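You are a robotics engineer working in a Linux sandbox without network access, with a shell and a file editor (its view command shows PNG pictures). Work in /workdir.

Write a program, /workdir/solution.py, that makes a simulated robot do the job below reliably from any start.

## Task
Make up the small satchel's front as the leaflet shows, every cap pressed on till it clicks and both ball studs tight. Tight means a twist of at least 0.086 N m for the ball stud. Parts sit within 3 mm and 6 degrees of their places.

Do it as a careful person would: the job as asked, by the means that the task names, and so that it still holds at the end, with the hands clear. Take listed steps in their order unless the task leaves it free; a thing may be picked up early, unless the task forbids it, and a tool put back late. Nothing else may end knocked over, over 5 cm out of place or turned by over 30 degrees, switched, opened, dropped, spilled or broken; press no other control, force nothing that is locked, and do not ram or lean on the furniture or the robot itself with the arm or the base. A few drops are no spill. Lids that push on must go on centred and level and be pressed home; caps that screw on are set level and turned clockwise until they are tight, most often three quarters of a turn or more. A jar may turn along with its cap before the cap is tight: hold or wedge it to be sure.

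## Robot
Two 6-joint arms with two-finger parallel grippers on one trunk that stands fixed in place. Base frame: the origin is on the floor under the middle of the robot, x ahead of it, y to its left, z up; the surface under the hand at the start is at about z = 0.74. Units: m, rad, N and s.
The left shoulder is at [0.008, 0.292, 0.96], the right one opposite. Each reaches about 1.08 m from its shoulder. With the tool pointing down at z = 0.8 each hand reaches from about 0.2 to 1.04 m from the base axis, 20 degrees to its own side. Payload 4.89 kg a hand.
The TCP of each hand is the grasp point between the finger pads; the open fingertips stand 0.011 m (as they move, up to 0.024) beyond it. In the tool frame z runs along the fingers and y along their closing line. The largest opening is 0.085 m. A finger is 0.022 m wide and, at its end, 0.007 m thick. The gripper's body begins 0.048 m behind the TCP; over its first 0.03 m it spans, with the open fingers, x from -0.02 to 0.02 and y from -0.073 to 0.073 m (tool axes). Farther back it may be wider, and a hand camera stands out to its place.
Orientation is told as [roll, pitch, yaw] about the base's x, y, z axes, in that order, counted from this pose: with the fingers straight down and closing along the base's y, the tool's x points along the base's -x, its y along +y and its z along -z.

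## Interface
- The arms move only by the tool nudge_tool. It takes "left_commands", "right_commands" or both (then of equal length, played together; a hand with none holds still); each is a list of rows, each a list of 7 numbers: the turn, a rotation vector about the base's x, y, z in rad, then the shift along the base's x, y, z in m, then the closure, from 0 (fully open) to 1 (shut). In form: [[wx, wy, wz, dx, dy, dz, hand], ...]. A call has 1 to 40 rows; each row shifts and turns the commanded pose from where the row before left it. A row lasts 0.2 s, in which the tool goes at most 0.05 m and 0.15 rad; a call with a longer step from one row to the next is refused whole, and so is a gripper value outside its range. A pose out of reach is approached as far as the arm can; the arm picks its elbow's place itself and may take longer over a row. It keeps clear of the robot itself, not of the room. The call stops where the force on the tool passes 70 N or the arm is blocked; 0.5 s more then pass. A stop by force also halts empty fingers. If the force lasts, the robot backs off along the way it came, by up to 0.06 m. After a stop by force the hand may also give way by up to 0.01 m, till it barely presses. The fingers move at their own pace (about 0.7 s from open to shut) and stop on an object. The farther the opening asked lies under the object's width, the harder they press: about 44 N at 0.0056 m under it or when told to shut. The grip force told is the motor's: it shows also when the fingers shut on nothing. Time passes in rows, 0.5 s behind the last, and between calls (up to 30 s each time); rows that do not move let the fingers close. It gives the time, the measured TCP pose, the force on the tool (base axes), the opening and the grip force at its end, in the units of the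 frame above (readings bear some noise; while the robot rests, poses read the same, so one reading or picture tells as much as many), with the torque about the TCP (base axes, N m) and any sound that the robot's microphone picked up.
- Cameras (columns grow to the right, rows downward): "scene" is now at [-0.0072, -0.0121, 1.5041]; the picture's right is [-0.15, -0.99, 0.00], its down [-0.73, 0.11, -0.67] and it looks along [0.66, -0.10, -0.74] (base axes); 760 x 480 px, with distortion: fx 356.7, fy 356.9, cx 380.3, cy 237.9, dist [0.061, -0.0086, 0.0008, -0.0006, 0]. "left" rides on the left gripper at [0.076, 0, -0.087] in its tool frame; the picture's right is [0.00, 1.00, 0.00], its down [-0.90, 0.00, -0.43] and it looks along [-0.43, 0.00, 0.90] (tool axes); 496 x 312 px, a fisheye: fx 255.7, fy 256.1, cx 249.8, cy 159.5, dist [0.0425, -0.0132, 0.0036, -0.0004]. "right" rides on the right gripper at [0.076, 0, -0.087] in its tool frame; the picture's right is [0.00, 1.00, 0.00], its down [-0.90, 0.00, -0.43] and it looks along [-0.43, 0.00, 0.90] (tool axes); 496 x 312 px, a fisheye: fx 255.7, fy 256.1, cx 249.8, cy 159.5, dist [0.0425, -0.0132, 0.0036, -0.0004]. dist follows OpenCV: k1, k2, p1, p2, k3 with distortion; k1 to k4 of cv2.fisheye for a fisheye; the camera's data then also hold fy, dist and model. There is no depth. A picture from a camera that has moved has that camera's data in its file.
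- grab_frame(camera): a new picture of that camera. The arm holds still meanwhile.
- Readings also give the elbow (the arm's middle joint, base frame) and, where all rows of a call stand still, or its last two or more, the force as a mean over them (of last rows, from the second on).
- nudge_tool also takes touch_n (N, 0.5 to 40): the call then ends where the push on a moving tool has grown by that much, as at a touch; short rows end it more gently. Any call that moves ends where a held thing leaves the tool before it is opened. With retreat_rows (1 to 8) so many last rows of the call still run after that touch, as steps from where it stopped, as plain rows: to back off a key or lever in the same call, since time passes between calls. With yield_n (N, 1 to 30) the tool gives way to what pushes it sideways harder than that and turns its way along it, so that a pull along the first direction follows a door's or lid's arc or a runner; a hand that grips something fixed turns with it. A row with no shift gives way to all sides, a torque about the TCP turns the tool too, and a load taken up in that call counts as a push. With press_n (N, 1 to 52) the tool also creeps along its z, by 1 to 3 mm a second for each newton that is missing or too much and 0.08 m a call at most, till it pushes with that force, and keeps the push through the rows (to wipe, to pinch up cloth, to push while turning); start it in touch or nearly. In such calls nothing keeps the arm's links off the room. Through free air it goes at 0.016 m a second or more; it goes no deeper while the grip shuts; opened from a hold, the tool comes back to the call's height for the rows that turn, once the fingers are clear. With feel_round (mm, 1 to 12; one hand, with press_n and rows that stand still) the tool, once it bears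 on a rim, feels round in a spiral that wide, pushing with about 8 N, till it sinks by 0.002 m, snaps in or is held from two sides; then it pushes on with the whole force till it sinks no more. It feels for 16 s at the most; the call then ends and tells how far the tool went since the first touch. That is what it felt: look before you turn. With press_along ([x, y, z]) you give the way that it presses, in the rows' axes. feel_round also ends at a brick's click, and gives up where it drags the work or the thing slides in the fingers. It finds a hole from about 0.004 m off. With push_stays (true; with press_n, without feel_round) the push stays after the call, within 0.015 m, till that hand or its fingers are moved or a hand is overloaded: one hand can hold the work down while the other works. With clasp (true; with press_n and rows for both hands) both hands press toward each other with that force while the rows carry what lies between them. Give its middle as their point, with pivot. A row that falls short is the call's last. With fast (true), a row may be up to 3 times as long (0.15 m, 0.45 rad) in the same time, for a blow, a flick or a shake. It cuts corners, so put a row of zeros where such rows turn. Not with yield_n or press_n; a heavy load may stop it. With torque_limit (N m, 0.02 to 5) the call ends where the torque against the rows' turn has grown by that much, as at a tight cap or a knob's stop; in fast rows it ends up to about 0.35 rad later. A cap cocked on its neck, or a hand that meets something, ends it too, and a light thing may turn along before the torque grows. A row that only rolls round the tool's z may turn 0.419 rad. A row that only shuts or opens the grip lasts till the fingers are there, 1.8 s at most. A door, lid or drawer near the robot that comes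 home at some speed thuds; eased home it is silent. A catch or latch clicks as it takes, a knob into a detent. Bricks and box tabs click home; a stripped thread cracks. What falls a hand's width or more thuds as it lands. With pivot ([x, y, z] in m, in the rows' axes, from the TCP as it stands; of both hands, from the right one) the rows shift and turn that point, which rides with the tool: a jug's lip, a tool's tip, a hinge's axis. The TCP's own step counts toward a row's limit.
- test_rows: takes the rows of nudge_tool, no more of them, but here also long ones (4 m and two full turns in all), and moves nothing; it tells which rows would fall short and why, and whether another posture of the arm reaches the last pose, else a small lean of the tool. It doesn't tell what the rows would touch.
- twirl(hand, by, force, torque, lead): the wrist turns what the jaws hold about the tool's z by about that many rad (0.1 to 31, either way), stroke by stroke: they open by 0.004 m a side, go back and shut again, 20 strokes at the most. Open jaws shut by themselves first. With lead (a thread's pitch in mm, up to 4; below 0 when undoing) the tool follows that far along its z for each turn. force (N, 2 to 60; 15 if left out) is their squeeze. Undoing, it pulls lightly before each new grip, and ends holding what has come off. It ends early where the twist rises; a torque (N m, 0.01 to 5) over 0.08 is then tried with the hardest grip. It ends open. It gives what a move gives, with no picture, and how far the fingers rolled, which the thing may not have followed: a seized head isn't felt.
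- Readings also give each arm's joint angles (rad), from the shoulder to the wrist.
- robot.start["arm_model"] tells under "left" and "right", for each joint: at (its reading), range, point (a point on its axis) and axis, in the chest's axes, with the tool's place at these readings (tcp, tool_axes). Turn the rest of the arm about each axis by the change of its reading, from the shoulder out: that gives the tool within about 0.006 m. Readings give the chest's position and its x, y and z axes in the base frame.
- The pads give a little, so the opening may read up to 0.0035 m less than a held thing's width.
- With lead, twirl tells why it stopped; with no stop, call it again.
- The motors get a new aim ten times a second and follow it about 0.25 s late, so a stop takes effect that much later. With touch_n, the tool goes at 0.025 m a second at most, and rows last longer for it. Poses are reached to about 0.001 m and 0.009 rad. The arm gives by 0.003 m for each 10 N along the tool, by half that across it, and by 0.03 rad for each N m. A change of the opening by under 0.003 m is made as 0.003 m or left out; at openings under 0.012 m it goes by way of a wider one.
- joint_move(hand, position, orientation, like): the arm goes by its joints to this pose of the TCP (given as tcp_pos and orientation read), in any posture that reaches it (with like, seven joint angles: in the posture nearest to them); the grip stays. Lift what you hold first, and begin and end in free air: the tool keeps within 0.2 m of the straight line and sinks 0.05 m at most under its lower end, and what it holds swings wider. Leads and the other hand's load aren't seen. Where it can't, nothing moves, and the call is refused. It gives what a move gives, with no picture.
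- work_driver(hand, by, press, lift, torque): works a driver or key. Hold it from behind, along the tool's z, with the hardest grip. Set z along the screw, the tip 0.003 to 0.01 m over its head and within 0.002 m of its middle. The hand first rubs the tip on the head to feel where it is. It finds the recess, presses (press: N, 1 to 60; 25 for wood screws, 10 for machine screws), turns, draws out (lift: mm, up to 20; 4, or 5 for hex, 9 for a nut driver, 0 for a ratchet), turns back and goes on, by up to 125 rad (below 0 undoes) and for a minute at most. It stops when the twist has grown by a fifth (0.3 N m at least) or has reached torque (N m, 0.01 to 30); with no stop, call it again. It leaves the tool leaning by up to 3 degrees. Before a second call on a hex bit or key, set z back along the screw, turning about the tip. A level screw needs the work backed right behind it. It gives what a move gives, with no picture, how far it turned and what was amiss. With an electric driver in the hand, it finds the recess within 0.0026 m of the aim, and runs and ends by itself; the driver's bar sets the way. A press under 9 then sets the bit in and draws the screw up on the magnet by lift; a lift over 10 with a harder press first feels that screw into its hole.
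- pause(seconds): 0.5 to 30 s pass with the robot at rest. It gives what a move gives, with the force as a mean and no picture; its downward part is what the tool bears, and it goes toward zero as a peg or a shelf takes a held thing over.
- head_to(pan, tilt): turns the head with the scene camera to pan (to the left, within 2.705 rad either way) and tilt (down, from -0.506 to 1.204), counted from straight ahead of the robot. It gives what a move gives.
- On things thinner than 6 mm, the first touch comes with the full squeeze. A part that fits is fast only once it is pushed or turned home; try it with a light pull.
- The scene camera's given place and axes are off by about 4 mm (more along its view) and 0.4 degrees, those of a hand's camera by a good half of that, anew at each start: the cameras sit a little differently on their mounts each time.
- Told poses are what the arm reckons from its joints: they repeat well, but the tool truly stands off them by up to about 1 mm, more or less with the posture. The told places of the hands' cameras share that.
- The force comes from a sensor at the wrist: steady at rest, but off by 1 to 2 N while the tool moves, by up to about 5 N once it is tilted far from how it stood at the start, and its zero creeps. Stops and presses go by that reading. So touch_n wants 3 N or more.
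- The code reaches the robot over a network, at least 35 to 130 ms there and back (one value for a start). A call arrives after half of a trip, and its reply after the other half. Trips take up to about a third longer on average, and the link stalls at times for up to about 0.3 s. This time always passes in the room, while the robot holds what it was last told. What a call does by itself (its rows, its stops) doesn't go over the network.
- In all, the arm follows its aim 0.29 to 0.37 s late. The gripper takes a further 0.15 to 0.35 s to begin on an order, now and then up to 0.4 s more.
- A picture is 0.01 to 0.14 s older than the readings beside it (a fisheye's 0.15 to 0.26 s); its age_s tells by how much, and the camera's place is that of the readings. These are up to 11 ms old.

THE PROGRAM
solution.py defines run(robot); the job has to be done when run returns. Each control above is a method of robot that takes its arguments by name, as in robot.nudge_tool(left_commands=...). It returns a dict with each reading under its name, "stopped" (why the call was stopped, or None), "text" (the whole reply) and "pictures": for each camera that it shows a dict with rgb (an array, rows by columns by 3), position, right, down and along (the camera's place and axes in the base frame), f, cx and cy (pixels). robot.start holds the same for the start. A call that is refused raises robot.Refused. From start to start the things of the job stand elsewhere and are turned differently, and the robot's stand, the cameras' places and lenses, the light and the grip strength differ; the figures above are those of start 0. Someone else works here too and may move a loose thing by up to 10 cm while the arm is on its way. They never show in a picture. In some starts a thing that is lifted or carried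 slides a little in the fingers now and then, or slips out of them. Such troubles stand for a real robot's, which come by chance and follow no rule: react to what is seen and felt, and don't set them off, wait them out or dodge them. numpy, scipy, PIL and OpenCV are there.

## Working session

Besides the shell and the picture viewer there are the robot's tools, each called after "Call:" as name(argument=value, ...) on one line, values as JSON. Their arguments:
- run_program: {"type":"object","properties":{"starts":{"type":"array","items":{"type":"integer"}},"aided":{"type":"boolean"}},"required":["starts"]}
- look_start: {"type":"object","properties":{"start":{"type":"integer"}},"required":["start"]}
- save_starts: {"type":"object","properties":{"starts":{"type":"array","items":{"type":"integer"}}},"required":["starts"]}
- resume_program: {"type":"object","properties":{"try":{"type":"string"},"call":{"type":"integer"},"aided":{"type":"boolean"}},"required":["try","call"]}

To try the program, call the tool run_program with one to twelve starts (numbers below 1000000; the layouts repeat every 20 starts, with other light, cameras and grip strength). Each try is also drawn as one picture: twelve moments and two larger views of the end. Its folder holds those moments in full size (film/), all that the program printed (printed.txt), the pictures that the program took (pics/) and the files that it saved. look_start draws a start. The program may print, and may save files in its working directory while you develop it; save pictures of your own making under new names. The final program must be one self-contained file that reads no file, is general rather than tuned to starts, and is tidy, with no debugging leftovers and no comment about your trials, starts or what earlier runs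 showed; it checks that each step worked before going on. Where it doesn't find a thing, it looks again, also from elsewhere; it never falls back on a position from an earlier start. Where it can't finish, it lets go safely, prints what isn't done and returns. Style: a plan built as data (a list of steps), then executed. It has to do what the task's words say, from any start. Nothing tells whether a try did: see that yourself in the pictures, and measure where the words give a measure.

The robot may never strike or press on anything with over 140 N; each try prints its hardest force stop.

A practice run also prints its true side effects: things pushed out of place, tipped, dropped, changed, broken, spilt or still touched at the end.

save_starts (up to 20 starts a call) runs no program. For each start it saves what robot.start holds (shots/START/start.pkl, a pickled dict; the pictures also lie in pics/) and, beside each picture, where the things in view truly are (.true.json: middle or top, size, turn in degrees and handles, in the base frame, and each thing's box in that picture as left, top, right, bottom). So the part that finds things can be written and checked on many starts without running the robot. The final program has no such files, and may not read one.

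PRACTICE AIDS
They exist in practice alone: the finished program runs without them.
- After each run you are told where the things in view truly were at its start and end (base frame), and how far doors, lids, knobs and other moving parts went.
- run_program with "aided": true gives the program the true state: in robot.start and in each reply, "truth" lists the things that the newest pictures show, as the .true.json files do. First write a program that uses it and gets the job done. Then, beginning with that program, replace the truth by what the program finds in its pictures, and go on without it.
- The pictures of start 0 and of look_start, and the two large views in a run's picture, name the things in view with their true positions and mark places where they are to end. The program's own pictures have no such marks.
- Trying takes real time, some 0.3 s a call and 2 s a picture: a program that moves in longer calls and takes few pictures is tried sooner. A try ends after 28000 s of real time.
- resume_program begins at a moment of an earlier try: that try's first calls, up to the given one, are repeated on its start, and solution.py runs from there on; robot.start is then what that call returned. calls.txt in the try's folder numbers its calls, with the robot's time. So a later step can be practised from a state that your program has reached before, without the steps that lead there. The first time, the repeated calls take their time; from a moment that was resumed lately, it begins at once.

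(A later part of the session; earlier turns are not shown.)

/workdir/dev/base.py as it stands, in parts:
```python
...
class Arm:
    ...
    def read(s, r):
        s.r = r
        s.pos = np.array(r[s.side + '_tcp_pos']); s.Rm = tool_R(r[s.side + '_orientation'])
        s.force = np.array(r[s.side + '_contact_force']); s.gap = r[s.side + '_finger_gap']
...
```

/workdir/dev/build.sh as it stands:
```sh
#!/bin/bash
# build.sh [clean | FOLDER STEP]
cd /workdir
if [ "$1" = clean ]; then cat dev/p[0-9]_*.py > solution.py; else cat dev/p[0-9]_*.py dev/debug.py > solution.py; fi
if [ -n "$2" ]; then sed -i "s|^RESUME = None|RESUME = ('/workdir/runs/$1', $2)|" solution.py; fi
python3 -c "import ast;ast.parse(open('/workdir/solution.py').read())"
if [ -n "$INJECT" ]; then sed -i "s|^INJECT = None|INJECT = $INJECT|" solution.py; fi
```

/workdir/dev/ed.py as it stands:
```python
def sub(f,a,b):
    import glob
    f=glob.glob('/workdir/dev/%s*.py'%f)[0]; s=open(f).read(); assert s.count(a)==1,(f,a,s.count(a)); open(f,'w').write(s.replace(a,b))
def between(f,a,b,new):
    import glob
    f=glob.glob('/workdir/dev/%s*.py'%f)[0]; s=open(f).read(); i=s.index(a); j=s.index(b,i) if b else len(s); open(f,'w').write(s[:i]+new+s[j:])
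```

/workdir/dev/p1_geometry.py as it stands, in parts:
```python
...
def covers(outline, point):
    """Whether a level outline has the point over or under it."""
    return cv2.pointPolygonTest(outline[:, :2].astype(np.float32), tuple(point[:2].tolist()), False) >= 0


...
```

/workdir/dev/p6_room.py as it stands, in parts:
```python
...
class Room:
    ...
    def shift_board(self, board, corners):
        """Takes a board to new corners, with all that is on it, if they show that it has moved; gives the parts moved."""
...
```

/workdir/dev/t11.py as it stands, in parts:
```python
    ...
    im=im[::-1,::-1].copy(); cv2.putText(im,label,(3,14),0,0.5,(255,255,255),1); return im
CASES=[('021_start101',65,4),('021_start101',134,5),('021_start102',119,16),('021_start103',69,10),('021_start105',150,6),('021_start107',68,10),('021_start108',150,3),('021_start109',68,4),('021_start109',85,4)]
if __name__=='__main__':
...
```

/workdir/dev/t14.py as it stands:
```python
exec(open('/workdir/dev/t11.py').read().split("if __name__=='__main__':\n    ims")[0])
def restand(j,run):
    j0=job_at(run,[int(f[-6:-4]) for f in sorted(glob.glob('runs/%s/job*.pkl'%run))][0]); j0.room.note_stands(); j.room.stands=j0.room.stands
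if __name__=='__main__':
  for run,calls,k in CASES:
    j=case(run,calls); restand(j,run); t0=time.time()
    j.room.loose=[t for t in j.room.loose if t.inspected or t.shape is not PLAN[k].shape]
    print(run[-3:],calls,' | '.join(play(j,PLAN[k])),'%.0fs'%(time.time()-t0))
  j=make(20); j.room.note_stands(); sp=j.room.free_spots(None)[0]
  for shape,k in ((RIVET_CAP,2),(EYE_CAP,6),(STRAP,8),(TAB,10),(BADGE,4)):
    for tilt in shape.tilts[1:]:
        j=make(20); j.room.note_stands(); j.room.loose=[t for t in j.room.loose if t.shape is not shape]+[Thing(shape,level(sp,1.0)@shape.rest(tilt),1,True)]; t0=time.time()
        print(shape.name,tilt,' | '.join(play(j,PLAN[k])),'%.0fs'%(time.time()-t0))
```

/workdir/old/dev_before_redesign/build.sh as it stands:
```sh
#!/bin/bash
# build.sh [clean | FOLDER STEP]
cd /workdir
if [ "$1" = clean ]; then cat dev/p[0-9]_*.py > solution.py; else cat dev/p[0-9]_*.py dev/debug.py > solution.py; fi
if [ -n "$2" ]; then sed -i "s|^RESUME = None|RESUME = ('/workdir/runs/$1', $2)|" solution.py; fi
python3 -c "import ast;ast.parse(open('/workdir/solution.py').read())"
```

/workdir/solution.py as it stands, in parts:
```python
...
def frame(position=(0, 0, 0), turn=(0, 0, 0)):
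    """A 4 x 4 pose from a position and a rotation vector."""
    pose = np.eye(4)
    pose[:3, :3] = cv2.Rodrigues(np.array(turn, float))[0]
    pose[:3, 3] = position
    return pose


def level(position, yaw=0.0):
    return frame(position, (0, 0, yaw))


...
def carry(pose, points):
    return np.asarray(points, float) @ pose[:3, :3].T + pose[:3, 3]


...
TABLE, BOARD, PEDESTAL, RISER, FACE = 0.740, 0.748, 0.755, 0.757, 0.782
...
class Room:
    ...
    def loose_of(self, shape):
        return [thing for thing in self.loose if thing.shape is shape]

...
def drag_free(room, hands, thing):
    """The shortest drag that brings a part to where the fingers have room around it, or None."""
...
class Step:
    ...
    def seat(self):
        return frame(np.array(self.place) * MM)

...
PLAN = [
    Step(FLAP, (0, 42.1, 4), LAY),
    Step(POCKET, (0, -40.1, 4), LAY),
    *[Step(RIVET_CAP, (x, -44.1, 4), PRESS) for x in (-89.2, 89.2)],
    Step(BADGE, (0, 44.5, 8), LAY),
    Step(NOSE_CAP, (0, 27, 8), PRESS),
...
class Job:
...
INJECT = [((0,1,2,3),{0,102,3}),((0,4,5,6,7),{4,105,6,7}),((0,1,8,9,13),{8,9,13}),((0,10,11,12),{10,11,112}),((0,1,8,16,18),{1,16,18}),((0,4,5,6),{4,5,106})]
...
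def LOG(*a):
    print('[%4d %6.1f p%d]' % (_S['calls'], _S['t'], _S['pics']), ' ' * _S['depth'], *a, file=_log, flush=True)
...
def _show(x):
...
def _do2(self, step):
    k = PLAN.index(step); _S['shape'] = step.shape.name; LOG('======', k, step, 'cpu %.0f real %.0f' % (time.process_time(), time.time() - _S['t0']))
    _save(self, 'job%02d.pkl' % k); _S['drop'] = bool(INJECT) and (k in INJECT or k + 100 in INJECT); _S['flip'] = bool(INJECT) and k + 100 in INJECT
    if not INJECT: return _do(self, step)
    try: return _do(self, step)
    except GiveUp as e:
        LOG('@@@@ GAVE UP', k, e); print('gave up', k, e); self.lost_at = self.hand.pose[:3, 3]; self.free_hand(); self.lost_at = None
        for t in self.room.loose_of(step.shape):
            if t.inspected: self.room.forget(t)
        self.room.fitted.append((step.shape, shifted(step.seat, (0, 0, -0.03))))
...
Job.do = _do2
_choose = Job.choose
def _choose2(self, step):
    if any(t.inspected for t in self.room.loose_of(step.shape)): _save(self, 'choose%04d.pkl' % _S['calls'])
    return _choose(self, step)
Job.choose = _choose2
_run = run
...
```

```bash
cd /workdir; export OMP_NUM_THREADS=1 OPENBLAS_NUM_THREADS=1; cat dev/t7.py; time python3 -u dev/t14.py
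```

```text
# offline planner test
exec(open('/workdir/dev/lib.py').read())
class R: pass
def make(n):
    r=R(); r.start=pickle.load(open('shots/%d/start.pkl'%(n%20),'rb')); job=Job(r); job.room=_load('dev/room%d.pkl'%n)
    return job
def brief(m):
    if isinstance(m,Drag): return 'DRAG %s %s way %s'%(m.thing.shape.name,m.hand.side[0],np.round(m.way[:2]*1e3))
    P=m.thing.pose@m.grasp.pose; G=m.goal@m.grasp.pose
    return '%s%s %s c%.1f l%.0f y%.0f>%.0f%s'%(m.thing.shape.name.split()[0][:4],{0:'',90:'S',180:'D'}[m.thing.resting_tilt],m.hand.side[0],m.cost,m.grasp.lean,np.degrees(yaw_of(P)),np.degrees(yaw_of(G)),'' if m.final else ' STAGE(t%.0f part %.0f drop %.0f)'%(np.degrees(tilt_of(G)),np.degrees(tilt_of(m.goal)),(Thing(m.thing.shape,m.goal).floor-TABLE)*1e3))
def play(job,step):
    room=job.room; out=[]
    for k in range(6):
        try: m=job.choose(step)
        except GiveUp as e: out.append('FAIL %s'%step.shape.name); break
        out.append(brief(m))
        if m.hand is not job.hand: job.hands.reverse()
        if isinstance(m,Drag):
            if m.thing.shape is SATCHEL: room.satchel=shifted(room.satchel,m.way)
            else: m.thing.pose=shifted(m.thing.pose,m.way)
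            continue
        room.forget(m.thing); shape=m.thing.shape
        if m.final: break
        t=Thing(shape,m.goal); tilt=0 if tilt_of(t.pose)<1.3 and (isinstance(t.shape,Plate) or tilt_of(t.pose)<1.0) else t.resting_tilt
        t.pose=t.turned((np.radians(tilt)-tilt_of(t.pose))*unit(np.cross(UP,t.pose[:3,2]))); t.pose=lifted(t.pose,TABLE-t.floor); t.inspected=True
        room.loose.append(t)
    return out
if __name__=='__main__':
  for n in map(int,sys.argv[1:]):
    job=make(n); room=job.room; out=[]; t00=time.time()
    for step in PLAN:
        out+=[o for o in play(job,step) if 'STAGE' in o or 'FAIL' in o or 'DRAG' in o or float(o.split(' c')[1].split()[0])>4]
        room.fitted.append((step.shape,step.seat))
    print(n,'%.0fs'%(time.time()-t00),' | '.join(out),flush=True)
101 65 cat l c2.5 l0 y94>-12 0s
101 134 nose r c3.4 l0 y75>3 1sTraceback (most recent call last):
  File "/workdir/dev/t14.py", line 8, in <module>
    print(run[-3:],calls,' | '.join(play(j,PLAN[k])),'%.0fs'%(time.time()-t0))
                                    ~~~~^^^^^^^^^^^
  File "<string>", line 14, in play
  File "/workdir/dev/p8_job.py", line 432, in choose
    raise Trouble(f'no {step.shape.name} lies where a hand can take it')
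Trouble: no ring tab lies where a hand can take it

real	0m2.625s
user	0m2.227s
sys	0m0.384s
```

```bash
cd /workdir; export OMP_NUM_THREADS=1 OPENBLAS_NUM_THREADS=1; sed -i "s/('021_start102',119,16)/('021_start102',119,18)/" dev/t11.py; sed -i "s/except GiveUp as e: out/except Trouble as e: out/; s/    for step in PLAN:/    for step in [s for s in PLAN if s.action!=SQUARE]:/" dev/t7.py; time python3 -u dev/t14.py
```

```text
101 65 cat l c2.5 l0 y94>-12 0s
101 134 nose r c3.4 l0 y75>3 1s
102 119 silv r c2.2 l0 y-60>-0 1s
103 69 ringD l c33.8 l-45 y-133>-90 STAGE(t68 part 67 drop 8) | ring l c2.1 l0 y-0>2 1s
105 150 clos r c11.0 l0 y11>-0 STAGE(t0 part 0 drop 1) | eyeS r c17.2 l0 y101>75 STAGE(t75 part 15 drop 3) | eye r c0.0 l0 y6>-3 3s
107 68 ring r c2.1 l0 y-2>-0 0s
108 150 rive r c24.2 l0 y-90>0 STAGE(t0 part 27 drop 0) | rive r c0.0 l0 y-0>0 11s
109 68 cat l c5.2 l0 y85>87 0s
109 85 cat l c0.8 l0 y-21>-3 0s
rivet cap 90 riveS l c15.6 l-15 y-123>-105 STAGE(t68 part 7 drop 8) | rive l c0.0 l0 y-0>3 3s
rivet cap 180 riveD l c30.3 l68 y57>-0 STAGE(t48 part 64 drop 8) | riveS l c17.5 l15 y-0>-0 STAGE(t48 part 27 drop 5) | rive l c0.0 l0 y-0>3 11s
eye cap 90 eyeS l c15.9 l0 y-123>-105 STAGE(t75 part 15 drop 3) | eye l c0.0 l0 y-0>3 2s
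eye cap 180 eyeD l c30.4 l68 y57>-0 STAGE(t48 part 64 drop 9) | eyeS l c18.2 l15 y-0>-0 STAGE(t48 part 27 drop 8) | eye l c0.0 l0 y-0>3 9s
closing strap 180 closD l c29.4 l-45 y-33>30 STAGE(t84 part 51 drop 0) | clos l c1.1 l0 y30>3 3s
ring tab 180 ringD l c30.7 l-48 y-33>60 STAGE(t68 part 64 drop 1) | ring l c2.3 l0 y60>3 3s
cat badge 180 catD l c30.1 l-48 y57>-105 STAGE(t75 part 57 drop 0) | cat l c0.8 l0 y-15>3 6s
real	0m57.689s
user	0m56.425s
sys	0m1.341s
```

```bash
cd /workdir; export OMP_NUM_THREADS=1 OPENBLAS_NUM_THREADS=1; cat > /tmp/e.py <<'EOF'
exec(open('/workdir/dev/ed.py').read())
sub('debug',"""_S['drop'] = bool(INJECT) and (k in INJECT or k + 100 in INJECT); _S['flip'] = bool(INJECT) and k + 100 in INJECT
""","""_S['drop'] = bool(INJECT) and (k in INJECT or k + 100 in INJECT or k + 400 in INJECT); _S['flip'] = bool(INJECT) and k + 100 in INJECT
    _S['askew'] = bool(INJECT) and k + 200 in INJECT; _S['drag'] = bool(INJECT) and k + 400 in INJECT
    if INJECT and k + 300 in INJECT:
        room = self.room; b = next(b for b in room.boards if covers(b, room.loose_of(step.shape)[0].middle)); c = b.mean(0)
        way = np.array([-0.05, 0.03, 0]) if k != 4 else np.array([-0.015, -0.02, 0])
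        LOG('@@@@ BOARD BELIEF MOVED', c * 1e3, len(room.shift_board(b, carry(level(c + way, 0.1) @ frame(-c), b))))
""")
sub('debug',"_choose = Job.choose\n","""_put_on = Job.put_on
Job.put_on = lambda self, step, seat: _put_on(self, step, seat @ level((0, 0, 0), -0.25 * np.sign(seat[0, 3])) if _S.get('askew') else seat)
_confirm = Job.confirm
Job.confirm = lambda self, step: None if _S.get('askew') else _confirm(self, step)
_choose = Job.choose
""")
sub('debug',"""    return _choose(self, step)
""","""    for t in [t for t in self.room.loose_of(step.shape) if t.inspected and _S.get('drag')]:
        _S['drag'] = False; d = drag_free(self.room, self.hands, t); LOG('@@@@ FORCED', _show(d))
        if d: return d
    return _choose(self, step)
""")
EOF
python3 /tmp/e.py; INJECT="[((0,8,9,10,11,14,15,16,17,22,23),{210,211}),((0,10,11,15,17,22,23),{210,211}),((0,1,2,4,5),{300,302,304}),((0,1,2,3),{102,103}),((0,1,2,3,4),{402,403,404}),((0,1,8,9,10,11,14,16),{8,9,10,11})]" dev/build.sh; grep -n "^INJECT" solution.py; python3 -c "
import ast,sys
exec(open('dev/lib.py').read())
for i,s in enumerate(PLAN): print(i,s)"
```

```text
1921:INJECT = [((0,8,9,10,11,14,15,16,17,22,23),{210,211}),((0,10,11,15,17,22,23),{210,211}),((0,1,2,4,5),{300,302,304}),((0,1,2,3),{102,103}),((0,1,2,3,4),{402,403,404}),((0,1,8,9,10,11,14,16),{8,9,10,11})]
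0 lay the flap panel at (0, 42.1) mm
1 lay the pocket panel at (0, -40.1) mm
2 press the rivet cap at (-89.2, -44.1) mm
3 press the rivet cap at (89.2, -44.1) mm
4 lay the cat badge at (0, 44.5) mm
5 press the nose cap at (0, 27) mm
6 press the eye cap at (-15, 50) mm
7 press the eye cap at (15, 50) mm
8 lay the closing strap at (-54.1, -2) mm
9 lay the closing strap at (54.1, -2) mm
10 lay the ring tab at (-89.2, 48.1) mm
11 lay the ring tab at (89.2, 48.1) mm
12 press the rivet cap at (-54.1, 48.1) mm
13 press the rivet cap at (54.1, 48.1) mm
14 square the ring tab at (-89.2, 48.1) mm
15 press the rivet cap at (-89.2, 48.1) mm
16 square the ring tab at (89.2, 48.1) mm
17 press the rivet cap at (89.2, 48.1) mm
18 lay the silver concho at (-54.1, -44.1) mm
19 lay the silver concho at (54.1, -44.1) mm
20 screw the ball stud at (-54.1, -44.1) mm
21 screw the ball stud at (54.1, -44.1) mm
22 square the ring tab at (-89.2, 48.1) mm
23 square the ring tab at (89.2, 48.1) mm
```

Call:
run_program(starts=[124,125,126,128,129,130,131,133,134,135,156,157], aided=true)

```text
start 124: the program ran to its end; ended at 592 s after 262 calls; force stops 0; side effects: none; picture: runs/027_start124/film.png
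truly, at the start (base frame, m): small satchel middle [0.633, -0.148, 0.77], turned -95.0 degrees; pocket panel middle [0.618, 0.133, 0.759], turned -95.0 degrees; flap panel middle [0.708, 0.125, 0.759], turned -95.0 degrees; cat badge middle [0.81, 0.116, 0.759], turned -95.0 degrees; closing strap middle [0.672, -0.337, 0.759], turned -104.0 degrees; ring tab middle [0.819, 0.194, 0.759], turned -95.0 degrees; silver concho middle [0.69, -0.442, 0.757], turned -104.0 degrees; closing strap middle [0.66, -0.385, 0.759], turned -104.0 degrees; ring tab middle [0.805, 0.038, 0.759], turned -95.0 degrees; silver concho middle [0.68, -0.486, 0.757], turned -104.0 degrees; ball stud middle [0.734, -0.453, 0.768], turned -104.0 degrees; ball stud middle [0.723, -0.496, 0.768], turned -104.0 degrees; rivet cap middle [0.559, -0.409, 0.758], turned -104.0 degrees; rivet cap middle [0.549, -0.453, 0.758], turned -104.0 degrees; rivet cap middle [0.538, -0.497, 0.758], turned -104.0 degrees; rivet cap middle [0.603, -0.42, 0.758], turned -104.0 degrees
truly, at the end (base frame, m): small satchel middle [0.634, -0.148, 0.77], turned -95.0 degrees; pocket panel middle [0.578, -0.143, 0.784], turned -95.0 degrees; flap panel middle [0.659, -0.149, 0.784], turned -95.0 degrees; cat badge middle [0.66, -0.149, 0.788], turned -95.0 degrees; closing strap middle [0.672, -0.337, 0.759], turned -104.0 degrees; ring tab middle [0.819, 0.194, 0.759], turned -95.0 degrees; silver concho middle [0.69, -0.442, 0.757], turned -104.0 degrees; closing strap middle [0.66, -0.385, 0.759], turned -104.0 degrees; ring tab middle [0.805, 0.038, 0.759], turned -95.0 degrees; silver concho middle [0.68, -0.486, 0.757], turned -104.0 degrees; ball stud middle [0.734, -0.453, 0.768], turned -104.0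 degrees; ball stud middle [0.723, -0.496, 0.768], turned -104.0 degrees; rivet cap middle [0.559, -0.409, 0.758], turned -104.0 degrees; rivet cap middle [0.549, -0.453, 0.758], turned -104.0 degrees; rivet cap middle [0.58, -0.054, 0.79], turned 91.0 degrees; rivet cap middle [0.565, -0.232, 0.79], turned -160.0 degrees
injected; trying again
injected; trying again
injected; trying again

start 125: the program ran to its end; ended at 745 s after 335 calls; force stops 0; side effects: none; picture: runs/027_start125/film.png
truly, at the start (base frame, m): small satchel middle [0.638, -0.036, 0.77], turned -92.0 degrees; pocket panel middle [0.593, 0.237, 0.759], turned -84.0 degrees; flap panel middle [0.682, 0.247, 0.759], turned -84.0 degrees; cat badge middle [0.784, 0.258, 0.759], turned -84.0 degrees; closing strap middle [0.691, -0.261, 0.759], turned -79.0 degrees; ring tab middle [0.778, 0.336, 0.759], turned -84.0 degrees; silver concho middle [0.752, -0.347, 0.757], turned -79.0 degrees; closing strap middle [0.7, -0.309, 0.759], turned -79.0 degrees; ring tab middle [0.795, 0.18, 0.759], turned -84.0 degrees; silver concho middle [0.761, -0.392, 0.757], turned -79.0 degrees; ball stud middle [0.795, -0.354, 0.756], turned -69.0 degrees; ball stud middle [0.805, -0.383, 0.768], turned -79.0 degrees; rivet cap middle [0.62, -0.374, 0.758], turned -79.0 degrees; rivet cap middle [0.629, -0.418, 0.758], turned -79.0 degrees; rivet cap middle [0.638, -0.462, 0.758], turned -79.0 degrees; rivet cap middle [0.664, -0.365, 0.758], turned -79.0 degrees
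truly, at the end (base frame, m): small satchel middle [0.638, -0.036, 0.77], turned -92.0 degrees; pocket panel middle [0.581, -0.035, 0.784], turned -92.0 degrees; flap panel middle [0.663, -0.037, 0.784], turned -92.0 degrees; cat badge middle [0.784, 0.258, 0.759], turned -84.0 degrees; closing strap middle [0.622, 0.018, 0.788], turned -92.0 degrees; ring tab middle [0.778, 0.336, 0.759], turned -84.0 degrees; silver concho middle [0.752, -0.347, 0.757], turned -79.0 degrees; closing strap middle [0.618, -0.09, 0.788], turned -92.0 degrees; ring tab middle [0.412, -0.063, 0.742], turned -37.0 degrees; silver concho middle [0.761, -0.392, 0.757], turned -79.0 degrees; ball stud middle [0.795, -0.354, 0.756], turned -69.0 degrees; ball stud middle [0.805, -0.383, 0.768], turned -79.0 degrees; rivet cap middle [0.62, -0.374, 0.758], turned -79.0 degrees; rivet cap middle [0.629, -0.418, 0.758], turned -79.0 degrees; rivet cap middle [0.638, -0.462, 0.758], turned -79.0 degrees; rivet cap middle [0.664, -0.365, 0.758], turned -79.0 degrees
injected; trying again
injected; trying again
injected; trying again
the fingers did not get round the ring tab; trying again
the fingers did not get round the ring tab; trying again
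the fingers did not get round the ring tab; trying again
the fingers did not get round the ring tab; trying again
the fingers did not get round the ring tab; trying again
the left arm fell short of its goal; trying again
the left arm fell short of its goal; trying again
the left arm fell short of its goal; trying again
the left arm fell short of its goal; trying again
the left arm fell short of its goal; trying again
the left arm fell short of its goal; trying again
the left arm fell short of its goal; trying again
the left arm fell short of its goal; trying again
the left arm fell short of its goal; trying again
gave up 10 could not lay the ring tab at (-89.2, 48.1) mm
.lost_at = None
                                                                                             ~~~~~~~~~~~~~~^^
  File "solution.py", line 1715, in free_hand
    self.let_go(max(0.01, 0.84 - hand.pose[2, 3]))
    ~~~~~~~~~~~^^^^^^^^^^^^^^^^^^^^^^^^^^^^^^^^^^^
  File "solution.py", line 1678, in let_go
    self.hand.move(lifted(self.hand.pose, rise), step=0.015)
    ~~~~~~~~~~~~~~^^^^^^^^^^^^^^^^^^^^^^^^^^^^^^^^^^^^^^^^^^
  File "solution.py", line 863, in move
    raise Trouble(f'the {self.side} arm fell short of its goal')
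<run_path>.Trouble: the left arm fell short of its goal

start 126: the program ran to its end; ended at 2016 s after 578 calls; force stops 0; side effects: none; picture: runs/027_start126/film.png
truly, at the start (base frame, m): small satchel middle [0.635, -0.145, 0.77], turned -99.0 degrees; pocket panel middle [0.561, 0.174, 0.759], turned -106.0 degrees; flap panel middle [0.647, 0.15, 0.759], turned -106.0 degrees; cat badge middle [0.746, 0.122, 0.759], turned -106.0 degrees; closing strap middle [0.543, -0.365, 0.759], turned -66.0 degrees; ring tab middle [0.769, 0.196, 0.759], turned -106.0 degrees; silver concho middle [0.622, -0.436, 0.757], turned -66.0 degrees; closing strap middle [0.563, -0.41, 0.759], turned -66.0 degrees; ring tab middle [0.727, 0.046, 0.759], turned -106.0 degrees; silver concho middle [0.64, -0.478, 0.757], turned -66.0 degrees; ball stud middle [0.663, -0.418, 0.768], turned -66.0 degrees; ball stud middle [0.7, -0.466, 0.756], turned -156.0 degrees; rivet cap middle [0.498, -0.491, 0.758], turned -66.0 degrees; rivet cap middle [0.517, -0.532, 0.758], turned -66.0 degrees; rivet cap middle [0.535, -0.573, 0.758], turned -66.0 degrees; rivet cap middle [0.54, -0.473, 0.758], turned -66.0 degrees
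truly, at the end (base frame, m): small satchel middle [0.635, -0.145, 0.77], turned -99.0 degrees; pocket panel middle [0.561, 0.174, 0.759], turned -106.0 degrees; flap panel middle [0.66, -0.15, 0.784], turned -99.0 degrees; cat badge middle [0.746, 0.122, 0.759], turned -106.0 degrees; closing strap middle [0.609, -0.195, 0.787], turned -100.0 degrees; ring tab middle [0.663, -0.24, 0.788], turned -99.0 degrees; silver concho middle [0.622, -0.436, 0.757], turned -66.0 degrees; closing strap middle [0.626, -0.089, 0.787], turned -100.0 degrees; ring tab middle [0.692, -0.065, 0.788], turned -98.0 degrees; silver concho middle [0.64, -0.478, 0.757], turned -66.0 degrees; ball stud middle [0.663, -0.418, 0.768], turned -66.0 degrees; ball stud middle [0.701, -0.469, 0.756], turned -75.0 degrees; rivet cap middle [0.498, -0.491, 0.758], turned -66.0 degrees; rivet cap middle [0.517, -0.532, 0.758], turned -66.0 degrees; rivet cap middle [0.535, -0.573, 0.758], turned -66.0 degrees; rivet cap middle [0.576, -0.555, 0.758], turned -66.0 degrees
the left arm fell short of its goal; trying again
the left arm fell short of its goal; trying again
the left arm fell short of its goal; trying again
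the left arm fell short of its goal; trying again
the left arm fell short of its goal; trying again
the flap panel is not where it was; trying again

start 128: the program ran to its end; ended at 319 s after 146 calls; force stops 0; side effects: none; picture: runs/027_start128/film.png
truly, at the start (base frame, m): small satchel middle [0.596, -0.062, 0.77], turned -90.0 degrees; pocket panel middle [0.475, 0.202, 0.759], turned -74.0 degrees; flap panel middle [0.562, 0.228, 0.759], turned -74.0 degrees; cat badge middle [0.66, 0.256, 0.759], turned -74.0 degrees; closing strap middle [0.645, -0.243, 0.759], turned -96.0 degrees; ring tab middle [0.64, 0.332, 0.759], turned -74.0 degrees; silver concho middle [0.678, -0.344, 0.757], turned -96.0 degrees; closing strap middle [0.64, -0.292, 0.759], turned -96.0 degrees; ring tab middle [0.684, 0.182, 0.759], turned -74.0 degrees; silver concho middle [0.673, -0.389, 0.757], turned -96.0 degrees; ball stud middle [0.723, -0.349, 0.768], turned -96.0 degrees; ball stud middle [0.718, -0.394, 0.768], turned -96.0 degrees; rivet cap middle [0.544, -0.33, 0.758], turned -96.0 degrees; rivet cap middle [0.539, -0.375, 0.758], turned -96.0 degrees; rivet cap middle [0.534, -0.42, 0.758], turned -96.0 degrees; rivet cap middle [0.589, -0.335, 0.758], turned -96.0 degrees
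truly, at the end (base frame, m): small satchel middle [0.596, -0.062, 0.77], turned -90.0 degrees; pocket panel middle [0.539, -0.062, 0.784], turned -90.0 degrees; flap panel middle [0.62, -0.062, 0.784], turned -90.0 degrees; cat badge middle [0.623, -0.062, 0.788], turned -90.0 degrees; closing strap middle [0.645, -0.243, 0.759], turned -96.0 degrees; ring tab middle [0.64, 0.332, 0.759], turned -74.0 degrees; silver concho middle [0.678, -0.344, 0.757], turned -96.0 degrees; closing strap middle [0.64, -0.292, 0.759], turned -96.0 degrees; ring tab middle [0.684, 0.182, 0.759], turned -74.0 degrees; silver concho middle [0.673, -0.389, 0.757], turned -96.0 degrees; ball stud middle [0.723, -0.349, 0.768], turned -96.0 degrees; ball stud middle [0.718, -0.394, 0.768], turned -96.0 degrees; rivet cap middle [0.544, -0.33, 0.758], turned -96.0 degrees; rivet cap middle [0.535, 0.027, 0.791], turned -98.0 degrees; rivet cap middle [0.534, -0.42, 0.758], turned -96.0 degrees; rivet cap middle [0.589, -0.335, 0.758], turned -96.0 degrees
the flap panel is not where it was; trying again
the rivet cap is not where it was; trying again
the cat badge is not where it was; trying again

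start 129: the program ran to its end; ended at 668 s after 285 calls; force stops 0; side effects: none; picture: runs/027_start129/film.png
truly, at the start (base frame, m): small satchel middle [0.673, -0.038, 0.77], turned -93.0 degrees; pocket panel middle [0.557, 0.26, 0.759], turned -97.0 degrees; flap panel middle [0.646, 0.248, 0.759], turned -97.0 degrees; cat badge middle [0.747, 0.236, 0.759], turned -97.0 degrees; closing strap middle [0.743, -0.254, 0.759], turned -90.0 degrees; ring tab middle [0.76, 0.313, 0.759], turned -97.0 degrees; silver concho middle [0.786, -0.351, 0.757], turned -90.0 degrees; closing strap middle [0.743, -0.303, 0.759], turned -90.0 degrees; ring tab middle [0.74, 0.158, 0.759], turned -97.0 degrees; silver concho middle [0.786, -0.396, 0.757], turned -90.0 degrees; ball stud middle [0.815, -0.335, 0.756], turned 117.0 degrees; ball stud middle [0.831, -0.397, 0.768], turned -90.0 degrees; rivet cap middle [0.651, -0.35, 0.758], turned -90.0 degrees; rivet cap middle [0.651, -0.395, 0.758], turned -90.0 degrees; rivet cap middle [0.65, -0.44, 0.758], turned -90.0 degrees; rivet cap middle [0.696, -0.351, 0.758], turned -90.0 degrees
truly, at the end (base frame, m): small satchel middle [0.673, -0.038, 0.77], turned -93.0 degrees; pocket panel middle [0.616, -0.035, 0.784], turned -93.0 degrees; flap panel middle [0.698, -0.039, 0.784], turned -93.0 degrees; cat badge middle [0.747, 0.236, 0.759], turned -97.0 degrees; closing strap middle [0.743, -0.254, 0.759], turned -90.0 degrees; ring tab middle [0.76, 0.313, 0.759], turned -97.0 degrees; silver concho middle [0.786, -0.351, 0.757], turned -90.0 degrees; closing strap middle [0.743, -0.303, 0.759], turned -90.0 degrees; ring tab middle [0.74, 0.158, 0.759], turned -97.0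 degrees; silver concho middle [0.786, -0.396, 0.757], turned -90.0 degrees; ball stud middle [0.815, -0.335, 0.756], turned 117.0 degrees; ball stud middle [0.831, -0.397, 0.768], turned -90.0 degrees; rivet cap middle [0.617, 0.054, 0.79], turned 63.0 degrees; rivet cap middle [0.651, -0.395, 0.758], turned -90.0 degrees; rivet cap middle [0.65, -0.44, 0.758], turned -90.0 degrees; rivet cap middle [0.607, -0.124, 0.79], turned 21.0 degrees
injected; trying again
injected; trying again

start 130: the program ran to its end; ended at 480 s after 224 calls; force stops 0; side effects: none; picture: runs/027_start130/film.png
truly, at the start (base frame, m): small satchel middle [0.653, -0.038, 0.77], turned -91.0 degrees; pocket panel middle [0.558, 0.238, 0.759], turned -83.0 degrees; flap panel middle [0.648, 0.248, 0.759], turned -83.0 degrees; cat badge middle [0.749, 0.26, 0.759], turned -83.0 degrees; closing strap middle [0.717, -0.22, 0.759], turned -103.0 degrees; ring tab middle [0.743, 0.338, 0.759], turned -83.0 degrees; silver concho middle [0.737, -0.324, 0.757], turned -103.0 degrees; closing strap middle [0.706, -0.268, 0.759], turned -103.0 degrees; ring tab middle [0.761, 0.183, 0.759], turned -83.0 degrees; silver concho middle [0.727, -0.368, 0.757], turned -103.0 degrees; ball stud middle [0.781, -0.335, 0.768], turned -103.0 degrees; ball stud middle [0.771, -0.378, 0.768], turned -103.0 degrees; rivet cap middle [0.606, -0.294, 0.758], turned -103.0 degrees; rivet cap middle [0.596, -0.338, 0.758], turned -103.0 degrees; rivet cap middle [0.585, -0.381, 0.758], turned -103.0 degrees; rivet cap middle [0.65, -0.304, 0.758], turned -103.0 degrees
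truly, at the end (base frame, m): small satchel middle [0.653, -0.038, 0.77], turned -91.0 degrees; pocket panel middle [0.596, -0.036, 0.784], turned -91.0 degrees; flap panel middle [0.678, -0.038, 0.784], turned -92.0 degrees; cat badge middle [0.681, -0.038, 0.788], turned -92.0 degrees; closing strap middle [0.717, -0.22, 0.759], turned -103.0 degrees; ring tab middle [0.743, 0.338, 0.759], turned -83.0 degrees; silver concho middle [0.737, -0.324, 0.757], turned -103.0 degrees; closing strap middle [0.706, -0.268, 0.759], turned -103.0 degrees; ring tab middle [0.761, 0.183, 0.759], turned -83.0 degrees; silver concho middle [0.727, -0.368, 0.757], turned -103.0 degrees; ball stud middle [0.781, -0.335, 0.768], turned -103.0 degrees; ball stud middle [0.771, -0.379, 0.768], turned -103.0 degrees; rivet cap middle [0.593, 0.052, 0.79], turned -102.0 degrees; rivet cap middle [0.596, -0.338, 0.758], turned -103.0 degrees; rivet cap middle [0.59, -0.126, 0.79], turned -145.0 degrees; rivet cap middle [0.65, -0.304, 0.758], turned -103.0 degrees
injected; trying again
injected; trying again
injected; trying again

start 131: the program ran to its end; ended at 2456 s after 967 calls; force stops 0; side effects: none; picture: runs/027_start131/film.png
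truly, at the start (base frame, m): small satchel middle [0.743, -0.048, 0.77], turned -96.0 degrees; pocket panel middle [0.651, 0.221, 0.759], turned -88.0 degrees; flap panel middle [0.741, 0.225, 0.759], turned -88.0 degrees; cat badge middle [0.844, 0.229, 0.759], turned -88.0 degrees; closing strap middle [0.692, -0.269, 0.759], turned -70.0 degrees; ring tab middle [0.843, 0.307, 0.759], turned -88.0 degrees; silver concho middle [0.765, -0.345, 0.757], turned -70.0 degrees; closing strap middle [0.708, -0.315, 0.759], turned -70.0 degrees; ring tab middle [0.849, 0.151, 0.759], turned -88.0 degrees; silver concho middle [0.78, -0.388, 0.757], turned -70.0 degrees; ball stud middle [0.824, -0.337, 0.756], turned -171.0 degrees; ball stud middle [0.841, -0.368, 0.756], turned 65.0 degrees; rivet cap middle [0.638, -0.391, 0.758], turned -70.0 degrees; rivet cap middle [0.653, -0.433, 0.758], turned -70.0 degrees; rivet cap middle [0.668, -0.475, 0.758], turned -70.0 degrees; rivet cap middle [0.681, -0.376, 0.758], turned -70.0 degrees
truly, at the end (base frame, m): small satchel middle [0.754, -0.092, 0.77], turned -89.0 degrees; pocket panel middle [0.696, -0.092, 0.784], turned -90.0 degrees; flap panel middle [0.778, -0.092, 0.784], turned -90.0 degrees; cat badge middle [0.844, 0.229, 0.759], turned -88.0 degrees; closing strap middle [0.736, -0.146, 0.788], turned -90.0 degrees; ring tab middle [0.796, -0.003, 0.788], turned -90.0 degrees; silver concho middle [0.767, -0.35, 0.757], turned -70.0 degrees; closing strap middle [0.735, -0.038, 0.788], turned -90.0 degrees; ring tab middle [0.729, 0.051, 0.752], turned 163.0 degrees; silver concho middle [0.782, -0.392, 0.757], turned -70.0 degrees; ball stud middle [0.826, -0.342, 0.756], turned -170.0 degrees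; ball stud middle [0.843, -0.373, 0.756], turned 65.0 degrees; rivet cap middle [0.64, -0.395, 0.758], turned -70.0 degrees; rivet cap middle [0.655, -0.438, 0.758], turned -70.0 degrees; rivet cap middle [0.67, -0.48, 0.758], turned -70.0 degrees; rivet cap middle [0.682, -0.38, 0.758], turned -70.0 degrees
a part slipped from the left hand; trying again
a part slipped from the left hand; trying again
a part slipped from the left hand; trying again
injected; trying again
the closing strap is not where it was; trying again
the fingers did not get round the closing strap; trying again
the fingers did not get round the closing strap; trying again
the fingers did not get round the closing strap; trying again
the fingers did not get round the closing strap; trying again
the fingers did not get round the closing strap; trying again
the closing strap is not where it was; trying again
injected; trying again
injected; trying again
gave up 11 no ring tab is to be found within reach
the ring tab is not seen on its post; trying again
the ring tab is not seen on its post; trying again
the ring tab is not seen on its post; trying again
the ring tab is not seen on its post; trying again
the ring tab is not seen on its post; trying again
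the ring tab is not seen on its post; trying again
the ring tab is not seen on its post; trying again
the ring tab is not seen on its post; trying again
the ring tab is not seen on its post; trying again
the ring tab is not seen on its post; trying again
the ring tab is not seen on its post; trying again
the ring tab is not seen on its post; trying again
the ring tab is not seen on its post; trying again
the ring tab is not seen on its post; trying again
the ring tab is not seen on its post; trying again
the ring tab is not seen on its post; trying again
gave up 16 could not square the ring tab at (89.2, 48.1) mm

start 133: the program ran to its end; ended at 460 s after 191 calls; force stops 0; side effects: none; picture: runs/027_start133/film.png
truly, at the start (base frame, m): small satchel middle [0.76, -0.036, 0.77], turned 1.0 degrees; pocket panel middle [0.715, 0.213, 0.759], turned -86.0 degrees; flap panel middle [0.805, 0.22, 0.759], turned -86.0 degrees; cat badge middle [0.907, 0.228, 0.759], turned -86.0 degrees; closing strap middle [0.734, -0.244, 0.759], turned -60.0 degrees; ring tab middle [0.903, 0.306, 0.759], turned -86.0 degrees; silver concho middle [0.82, -0.306, 0.757], turned -60.0 degrees; closing strap middle [0.759, -0.286, 0.759], turned -60.0 degrees; ring tab middle [0.915, 0.15, 0.759], turned -86.0 degrees; silver concho middle [0.843, -0.344, 0.757], turned -60.0 degrees; ball stud middle [0.84, -0.273, 0.756], turned 118.0 degrees; ball stud middle [0.864, -0.326, 0.756], turned -155.0 degrees; rivet cap middle [0.704, -0.374, 0.758], turned -60.0 degrees; rivet cap middle [0.726, -0.413, 0.758], turned -60.0 degrees; rivet cap middle [0.749, -0.451, 0.758], turned -60.0 degrees; rivet cap middle [0.742, -0.351, 0.758], turned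 -60.0 degrees
truly, at the end (base frame, m): small satchel middle [0.76, -0.037, 0.77], turned 2.0 degrees; pocket panel middle [0.715, 0.213, 0.759], turned -86.0 degrees; flap panel middle [0.76, -0.012, 0.784], turned 2.0 degrees; cat badge middle [0.907, 0.228, 0.759], turned -86.0 degrees; closing strap middle [0.734, -0.244, 0.759], turned -60.0 degrees; ring tab middle [0.67, 0.003, 0.788], turned 0.0 degrees; silver concho middle [0.82, -0.306, 0.757], turned -60.0 degrees; closing strap middle [0.759, -0.286, 0.759], turned -60.0 degrees; ring tab middle [0.847, 0.009, 0.788], turned 2.0 degrees; silver concho middle [0.843, -0.344, 0.757], turned -60.0 degrees; ball stud middle [0.84, -0.273, 0.756], turned 118.0 degrees; ball stud middle [0.864, -0.326, 0.756], turned -155.0 degrees; rivet cap middle [0.704, -0.374, 0.758], turned -60.0 degrees; rivet cap middle [0.726, -0.413, 0.758], turned -60.0 degrees; rivet cap middle [0.848, -0.003, 0.794], turned -58.0 degrees; rivet cap middle [0.67, -0.008, 0.794], turned -59.0 degrees
a part slipped from the left hand; trying again
a part slipped from the left hand; trying again
the ring tab is not where it was; trying again

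start 134: the program ran to its end; ended at 292 s after 131 calls; force stops 0; side effects: none; picture: runs/027_start134/film.png
truly, at the start (base frame, m): small satchel middle [0.633, -0.155, 0.77], turned -92.0 degrees; pocket panel middle [0.52, 0.113, 0.759], turned -88.0 degrees; flap panel middle [0.61, 0.115, 0.759], turned -88.0 degrees; cat badge middle [0.712, 0.118, 0.759], turned -88.0 degrees; closing strap middle [0.577, -0.356, 0.759], turned -106.0 degrees; ring tab middle [0.712, 0.196, 0.759], turned -88.0 degrees; silver concho middle [0.592, -0.461, 0.757], turned -106.0 degrees; closing strap middle [0.564, -0.403, 0.759], turned -106.0 degrees; ring tab middle [0.717, 0.04, 0.759], turned -88.0 degrees; silver concho middle [0.58, -0.504, 0.757], turned -106.0 degrees; ball stud middle [0.635, -0.473, 0.768], turned -106.0 degrees; ball stud middle [0.623, -0.516, 0.768], turned -106.0 degrees; rivet cap middle [0.462, -0.424, 0.758], turned -106.0 degrees; rivet cap middle [0.45, -0.467, 0.758], turned -106.0 degrees; rivet cap middle [0.438, -0.511, 0.758], turned -106.0 degrees; rivet cap middle [0.506, -0.436, 0.758], turned -106.0 degrees
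truly, at the end (base frame, m): small satchel middle [0.633, -0.155, 0.77], turned -92.0 degrees; pocket panel middle [0.577, -0.154, 0.784], turned -92.0 degrees; flap panel middle [0.658, -0.157, 0.784], turned -92.0 degrees; cat badge middle [0.661, -0.156, 0.788], turned -92.0 degrees; closing strap middle [0.577, -0.356, 0.759], turned -106.0 degrees; ring tab middle [0.712, 0.196, 0.759], turned -88.0 degrees; silver concho middle [0.592, -0.461, 0.757], turned -106.0 degrees; closing strap middle [0.564, -0.403, 0.759], turned -106.0 degrees; ring tab middle [0.717, 0.04, 0.759], turned -88.0 degrees; silver concho middle [0.58, -0.504, 0.757], turned -106.0 degrees; ball stud middle [0.635, -0.473, 0.768], turned -106.0 degrees; ball stud middle [0.623, -0.516, 0.768], turned -106.0 degrees; rivet cap middle [0.575, -0.065, 0.79], turned -108.0 degrees; rivet cap middle [0.45, -0.467, 0.758], turned -106.0 degrees; rivet cap middle [0.438, -0.511, 0.758], turned -106.0 degrees; rivet cap middle [0.506, -0.436, 0.758], turned -106.0 degrees
the flap panel is not where it was; trying again
the rivet cap is not where it was; trying again
the cat badge is not where it was; trying again

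start 135: the program ran to its end; ended at 494 s after 212 calls; force stops 0; side effects: none; picture: runs/027_start135/film.png
truly, at the start (base frame, m): small satchel middle [0.758, -0.042, 0.77], turned -87.0 degrees; pocket panel middle [0.572, 0.253, 0.759], turned -103.0 degrees; flap panel middle [0.659, 0.232, 0.759], turned -103.0 degrees; cat badge middle [0.759, 0.209, 0.759], turned -103.0 degrees; closing strap middle [0.706, -0.237, 0.759], turned -88.0 degrees; ring tab middle [0.779, 0.284, 0.759], turned -103.0 degrees; silver concho middle [0.752, -0.333, 0.757], turned -88.0 degrees; closing strap middle [0.708, -0.286, 0.759], turned -88.0 degrees; ring tab middle [0.743, 0.132, 0.759], turned -103.0 degrees; silver concho middle [0.754, -0.378, 0.757], turned -88.0 degrees; ball stud middle [0.797, -0.331, 0.768], turned -88.0 degrees; ball stud middle [0.799, -0.376, 0.768], turned -88.0 degrees; rivet cap middle [0.618, -0.337, 0.758], turned -88.0 degrees; rivet cap middle [0.619, -0.382, 0.758], turned -88.0 degrees; rivet cap middle [0.621, -0.427, 0.758], turned -88.0 degrees; rivet cap middle [0.663, -0.336, 0.758], turned -88.0 degrees
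truly, at the end (base frame, m): small satchel middle [0.758, -0.042, 0.77], turned -87.0 degrees; pocket panel middle [0.702, -0.045, 0.784], turned -88.0 degrees; flap panel middle [0.782, -0.041, 0.784], turned -87.0 degrees; cat badge middle [0.759, 0.209, 0.759], turned -103.0 degrees; closing strap middle [0.706, -0.237, 0.759], turned -88.0 degrees; ring tab middle [0.779, 0.284, 0.759], turned -103.0 degrees; silver concho middle [0.752, -0.333, 0.757], turned -88.0 degrees; closing strap middle [0.708, -0.286, 0.759], turned -88.0 degrees; ring tab middle [0.743, 0.132, 0.759], turned -103.0 degrees; silver concho middle [0.754, -0.378, 0.757], turned -88.0 degrees; ball stud middle [0.797, -0.331, 0.768], turned -88.0 degrees; ball stud middle [0.799, -0.376, 0.768], turned -88.0 degrees; rivet cap middle [0.693, 0.044, 0.79], turned 160.0 degrees; rivet cap middle [0.701, -0.133, 0.79], turned -20.0 degrees; rivet cap middle [0.621, -0.427, 0.758], turned -88.0 degrees; rivet cap middle [0.663, -0.336, 0.758], turned -88.0 degrees
the left camera does not show the satchel; trying again
injected; trying again
injected; trying again

start 156: the program ran to its end; ended at 387 s after 183 calls; force stops 0; side effects: none; picture: runs/027_start156/film.png
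truly, at the start (base frame, m): small satchel middle [0.737, -0.153, 0.77], turned -94.0 degrees; pocket panel middle [0.643, 0.105, 0.759], turned -79.0 degrees; flap panel middle [0.731, 0.122, 0.759], turned -79.0 degrees; cat badge middle [0.832, 0.143, 0.759], turned -79.0 degrees; closing strap middle [0.714, -0.366, 0.759], turned -82.0 degrees; ring tab middle [0.819, 0.22, 0.759], turned -79.0 degrees; silver concho middle [0.771, -0.456, 0.757], turned -82.0 degrees; closing strap middle [0.721, -0.414, 0.759], turned -82.0 degrees; ring tab middle [0.85, 0.067, 0.759], turned -79.0 degrees; silver concho middle [0.777, -0.5, 0.757], turned -82.0 degrees; ball stud middle [0.815, -0.449, 0.768], turned -82.0 degrees; ball stud middle [0.798, -0.491, 0.756], turned -134.0 degrees; rivet cap middle [0.637, -0.474, 0.758], turned -82.0 degrees; rivet cap middle [0.643, -0.519, 0.758], turned -82.0 degrees; rivet cap middle [0.649, -0.563, 0.758], turned -82.0 degrees; rivet cap middle [0.681, -0.468, 0.758], turned -82.0 degrees
truly, at the end (base frame, m): small satchel middle [0.737, -0.152, 0.77], turned -94.0 degrees; pocket panel middle [0.643, 0.105, 0.759], turned -79.0 degrees; flap panel middle [0.762, -0.153, 0.784], turned -94.0 degrees; cat badge middle [0.832, 0.143, 0.759], turned -79.0 degrees; closing strap middle [0.715, -0.204, 0.787], turned -94.0 degrees; ring tab middle [0.773, -0.243, 0.788], turned -93.0 degrees; silver concho middle [0.771, -0.456, 0.757], turned -82.0 degrees; closing strap middle [0.723, -0.096, 0.787], turned -94.0 degrees; ring tab middle [0.785, -0.066, 0.788], turned -94.0 degrees; silver concho middle [0.777, -0.5, 0.757], turned -82.0 degrees; ball stud middle [0.815, -0.449, 0.768], turned -82.0 degrees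; ball stud middle [0.798, -0.491, 0.756], turned -134.0 degrees; rivet cap middle [0.637, -0.474, 0.758], turned -82.0 degrees; rivet cap middle [0.649, -0.563, 0.758], turned -82.0 degrees; rivet cap middle [0.774, -0.065, 0.795], turned -73.0 degrees; rivet cap middle [0.688, -0.513, 0.758], turned -82.0 degrees

start 157: the program ran to its end; ended at 384 s after 175 calls; force stops 0; side effects: none; picture: runs/027_start157/film.png
truly, at the start (base frame, m): small satchel middle [0.806, -0.052, 0.77], turned -88.0 degrees; pocket panel middle [0.687, 0.237, 0.759], turned -93.0 degrees; flap panel middle [0.777, 0.231, 0.759], turned -93.0 degrees; cat badge middle [0.879, 0.226, 0.759], turned -93.0 degrees; closing strap middle [0.697, -0.25, 0.759], turned -96.0 degrees; ring tab middle [0.886, 0.303, 0.759], turned -93.0 degrees; silver concho middle [0.73, -0.351, 0.757], turned -96.0 degrees; closing strap middle [0.692, -0.299, 0.759], turned -96.0 degrees; ring tab middle [0.877, 0.148, 0.759], turned -93.0 degrees; silver concho middle [0.726, -0.396, 0.757], turned -96.0 degrees; ball stud middle [0.798, -0.36, 0.756], turned -36.0 degrees; ball stud middle [0.784, -0.42, 0.756], turned 32.0 degrees; rivet cap middle [0.596, -0.338, 0.758], turned -96.0 degrees; rivet cap middle [0.592, -0.383, 0.758], turned -96.0 degrees; rivet cap middle [0.587, -0.427, 0.758], turned -96.0 degrees; rivet cap middle [0.641, -0.342, 0.758], turned -96.0 degrees
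truly, at the end (base frame, m): small satchel middle [0.805, -0.051, 0.77], turned -89.0 degrees; pocket panel middle [0.687, 0.236, 0.759], turned -93.0 degrees; flap panel middle [0.831, -0.05, 0.784], turned -89.0 degrees; cat badge middle [0.88, 0.225, 0.759], turned -93.0 degrees; closing strap middle [0.697, -0.25, 0.759], turned -96.0 degrees; ring tab middle [0.846, 0.038, 0.788], turned -88.0 degrees; silver concho middle [0.73, -0.351, 0.757], turned -96.0 degrees; closing strap middle [0.692, -0.299, 0.759], turned -96.0 degrees; ring tab middle [0.85, -0.14, 0.788], turned -88.0 degrees; silver concho middle [0.726, -0.396, 0.757], turned -96.0 degrees; ball stud middle [0.798, -0.36, 0.756], turned -36.0 degrees; ball stud middle [0.784, -0.42, 0.756], turned 32.0 degrees; rivet cap middle [0.596, -0.338, 0.758], turned -96.0 degrees; rivet cap middle [0.838, -0.14, 0.794], turned -96.0 degrees; rivet cap middle [0.587, -0.427, 0.758], turned -96.0 degrees; rivet cap middle [0.834, 0.038, 0.794], turned -97.0 degrees
a part slipped from the left hand; trying again
the ring tab is not where it was; trying again
```

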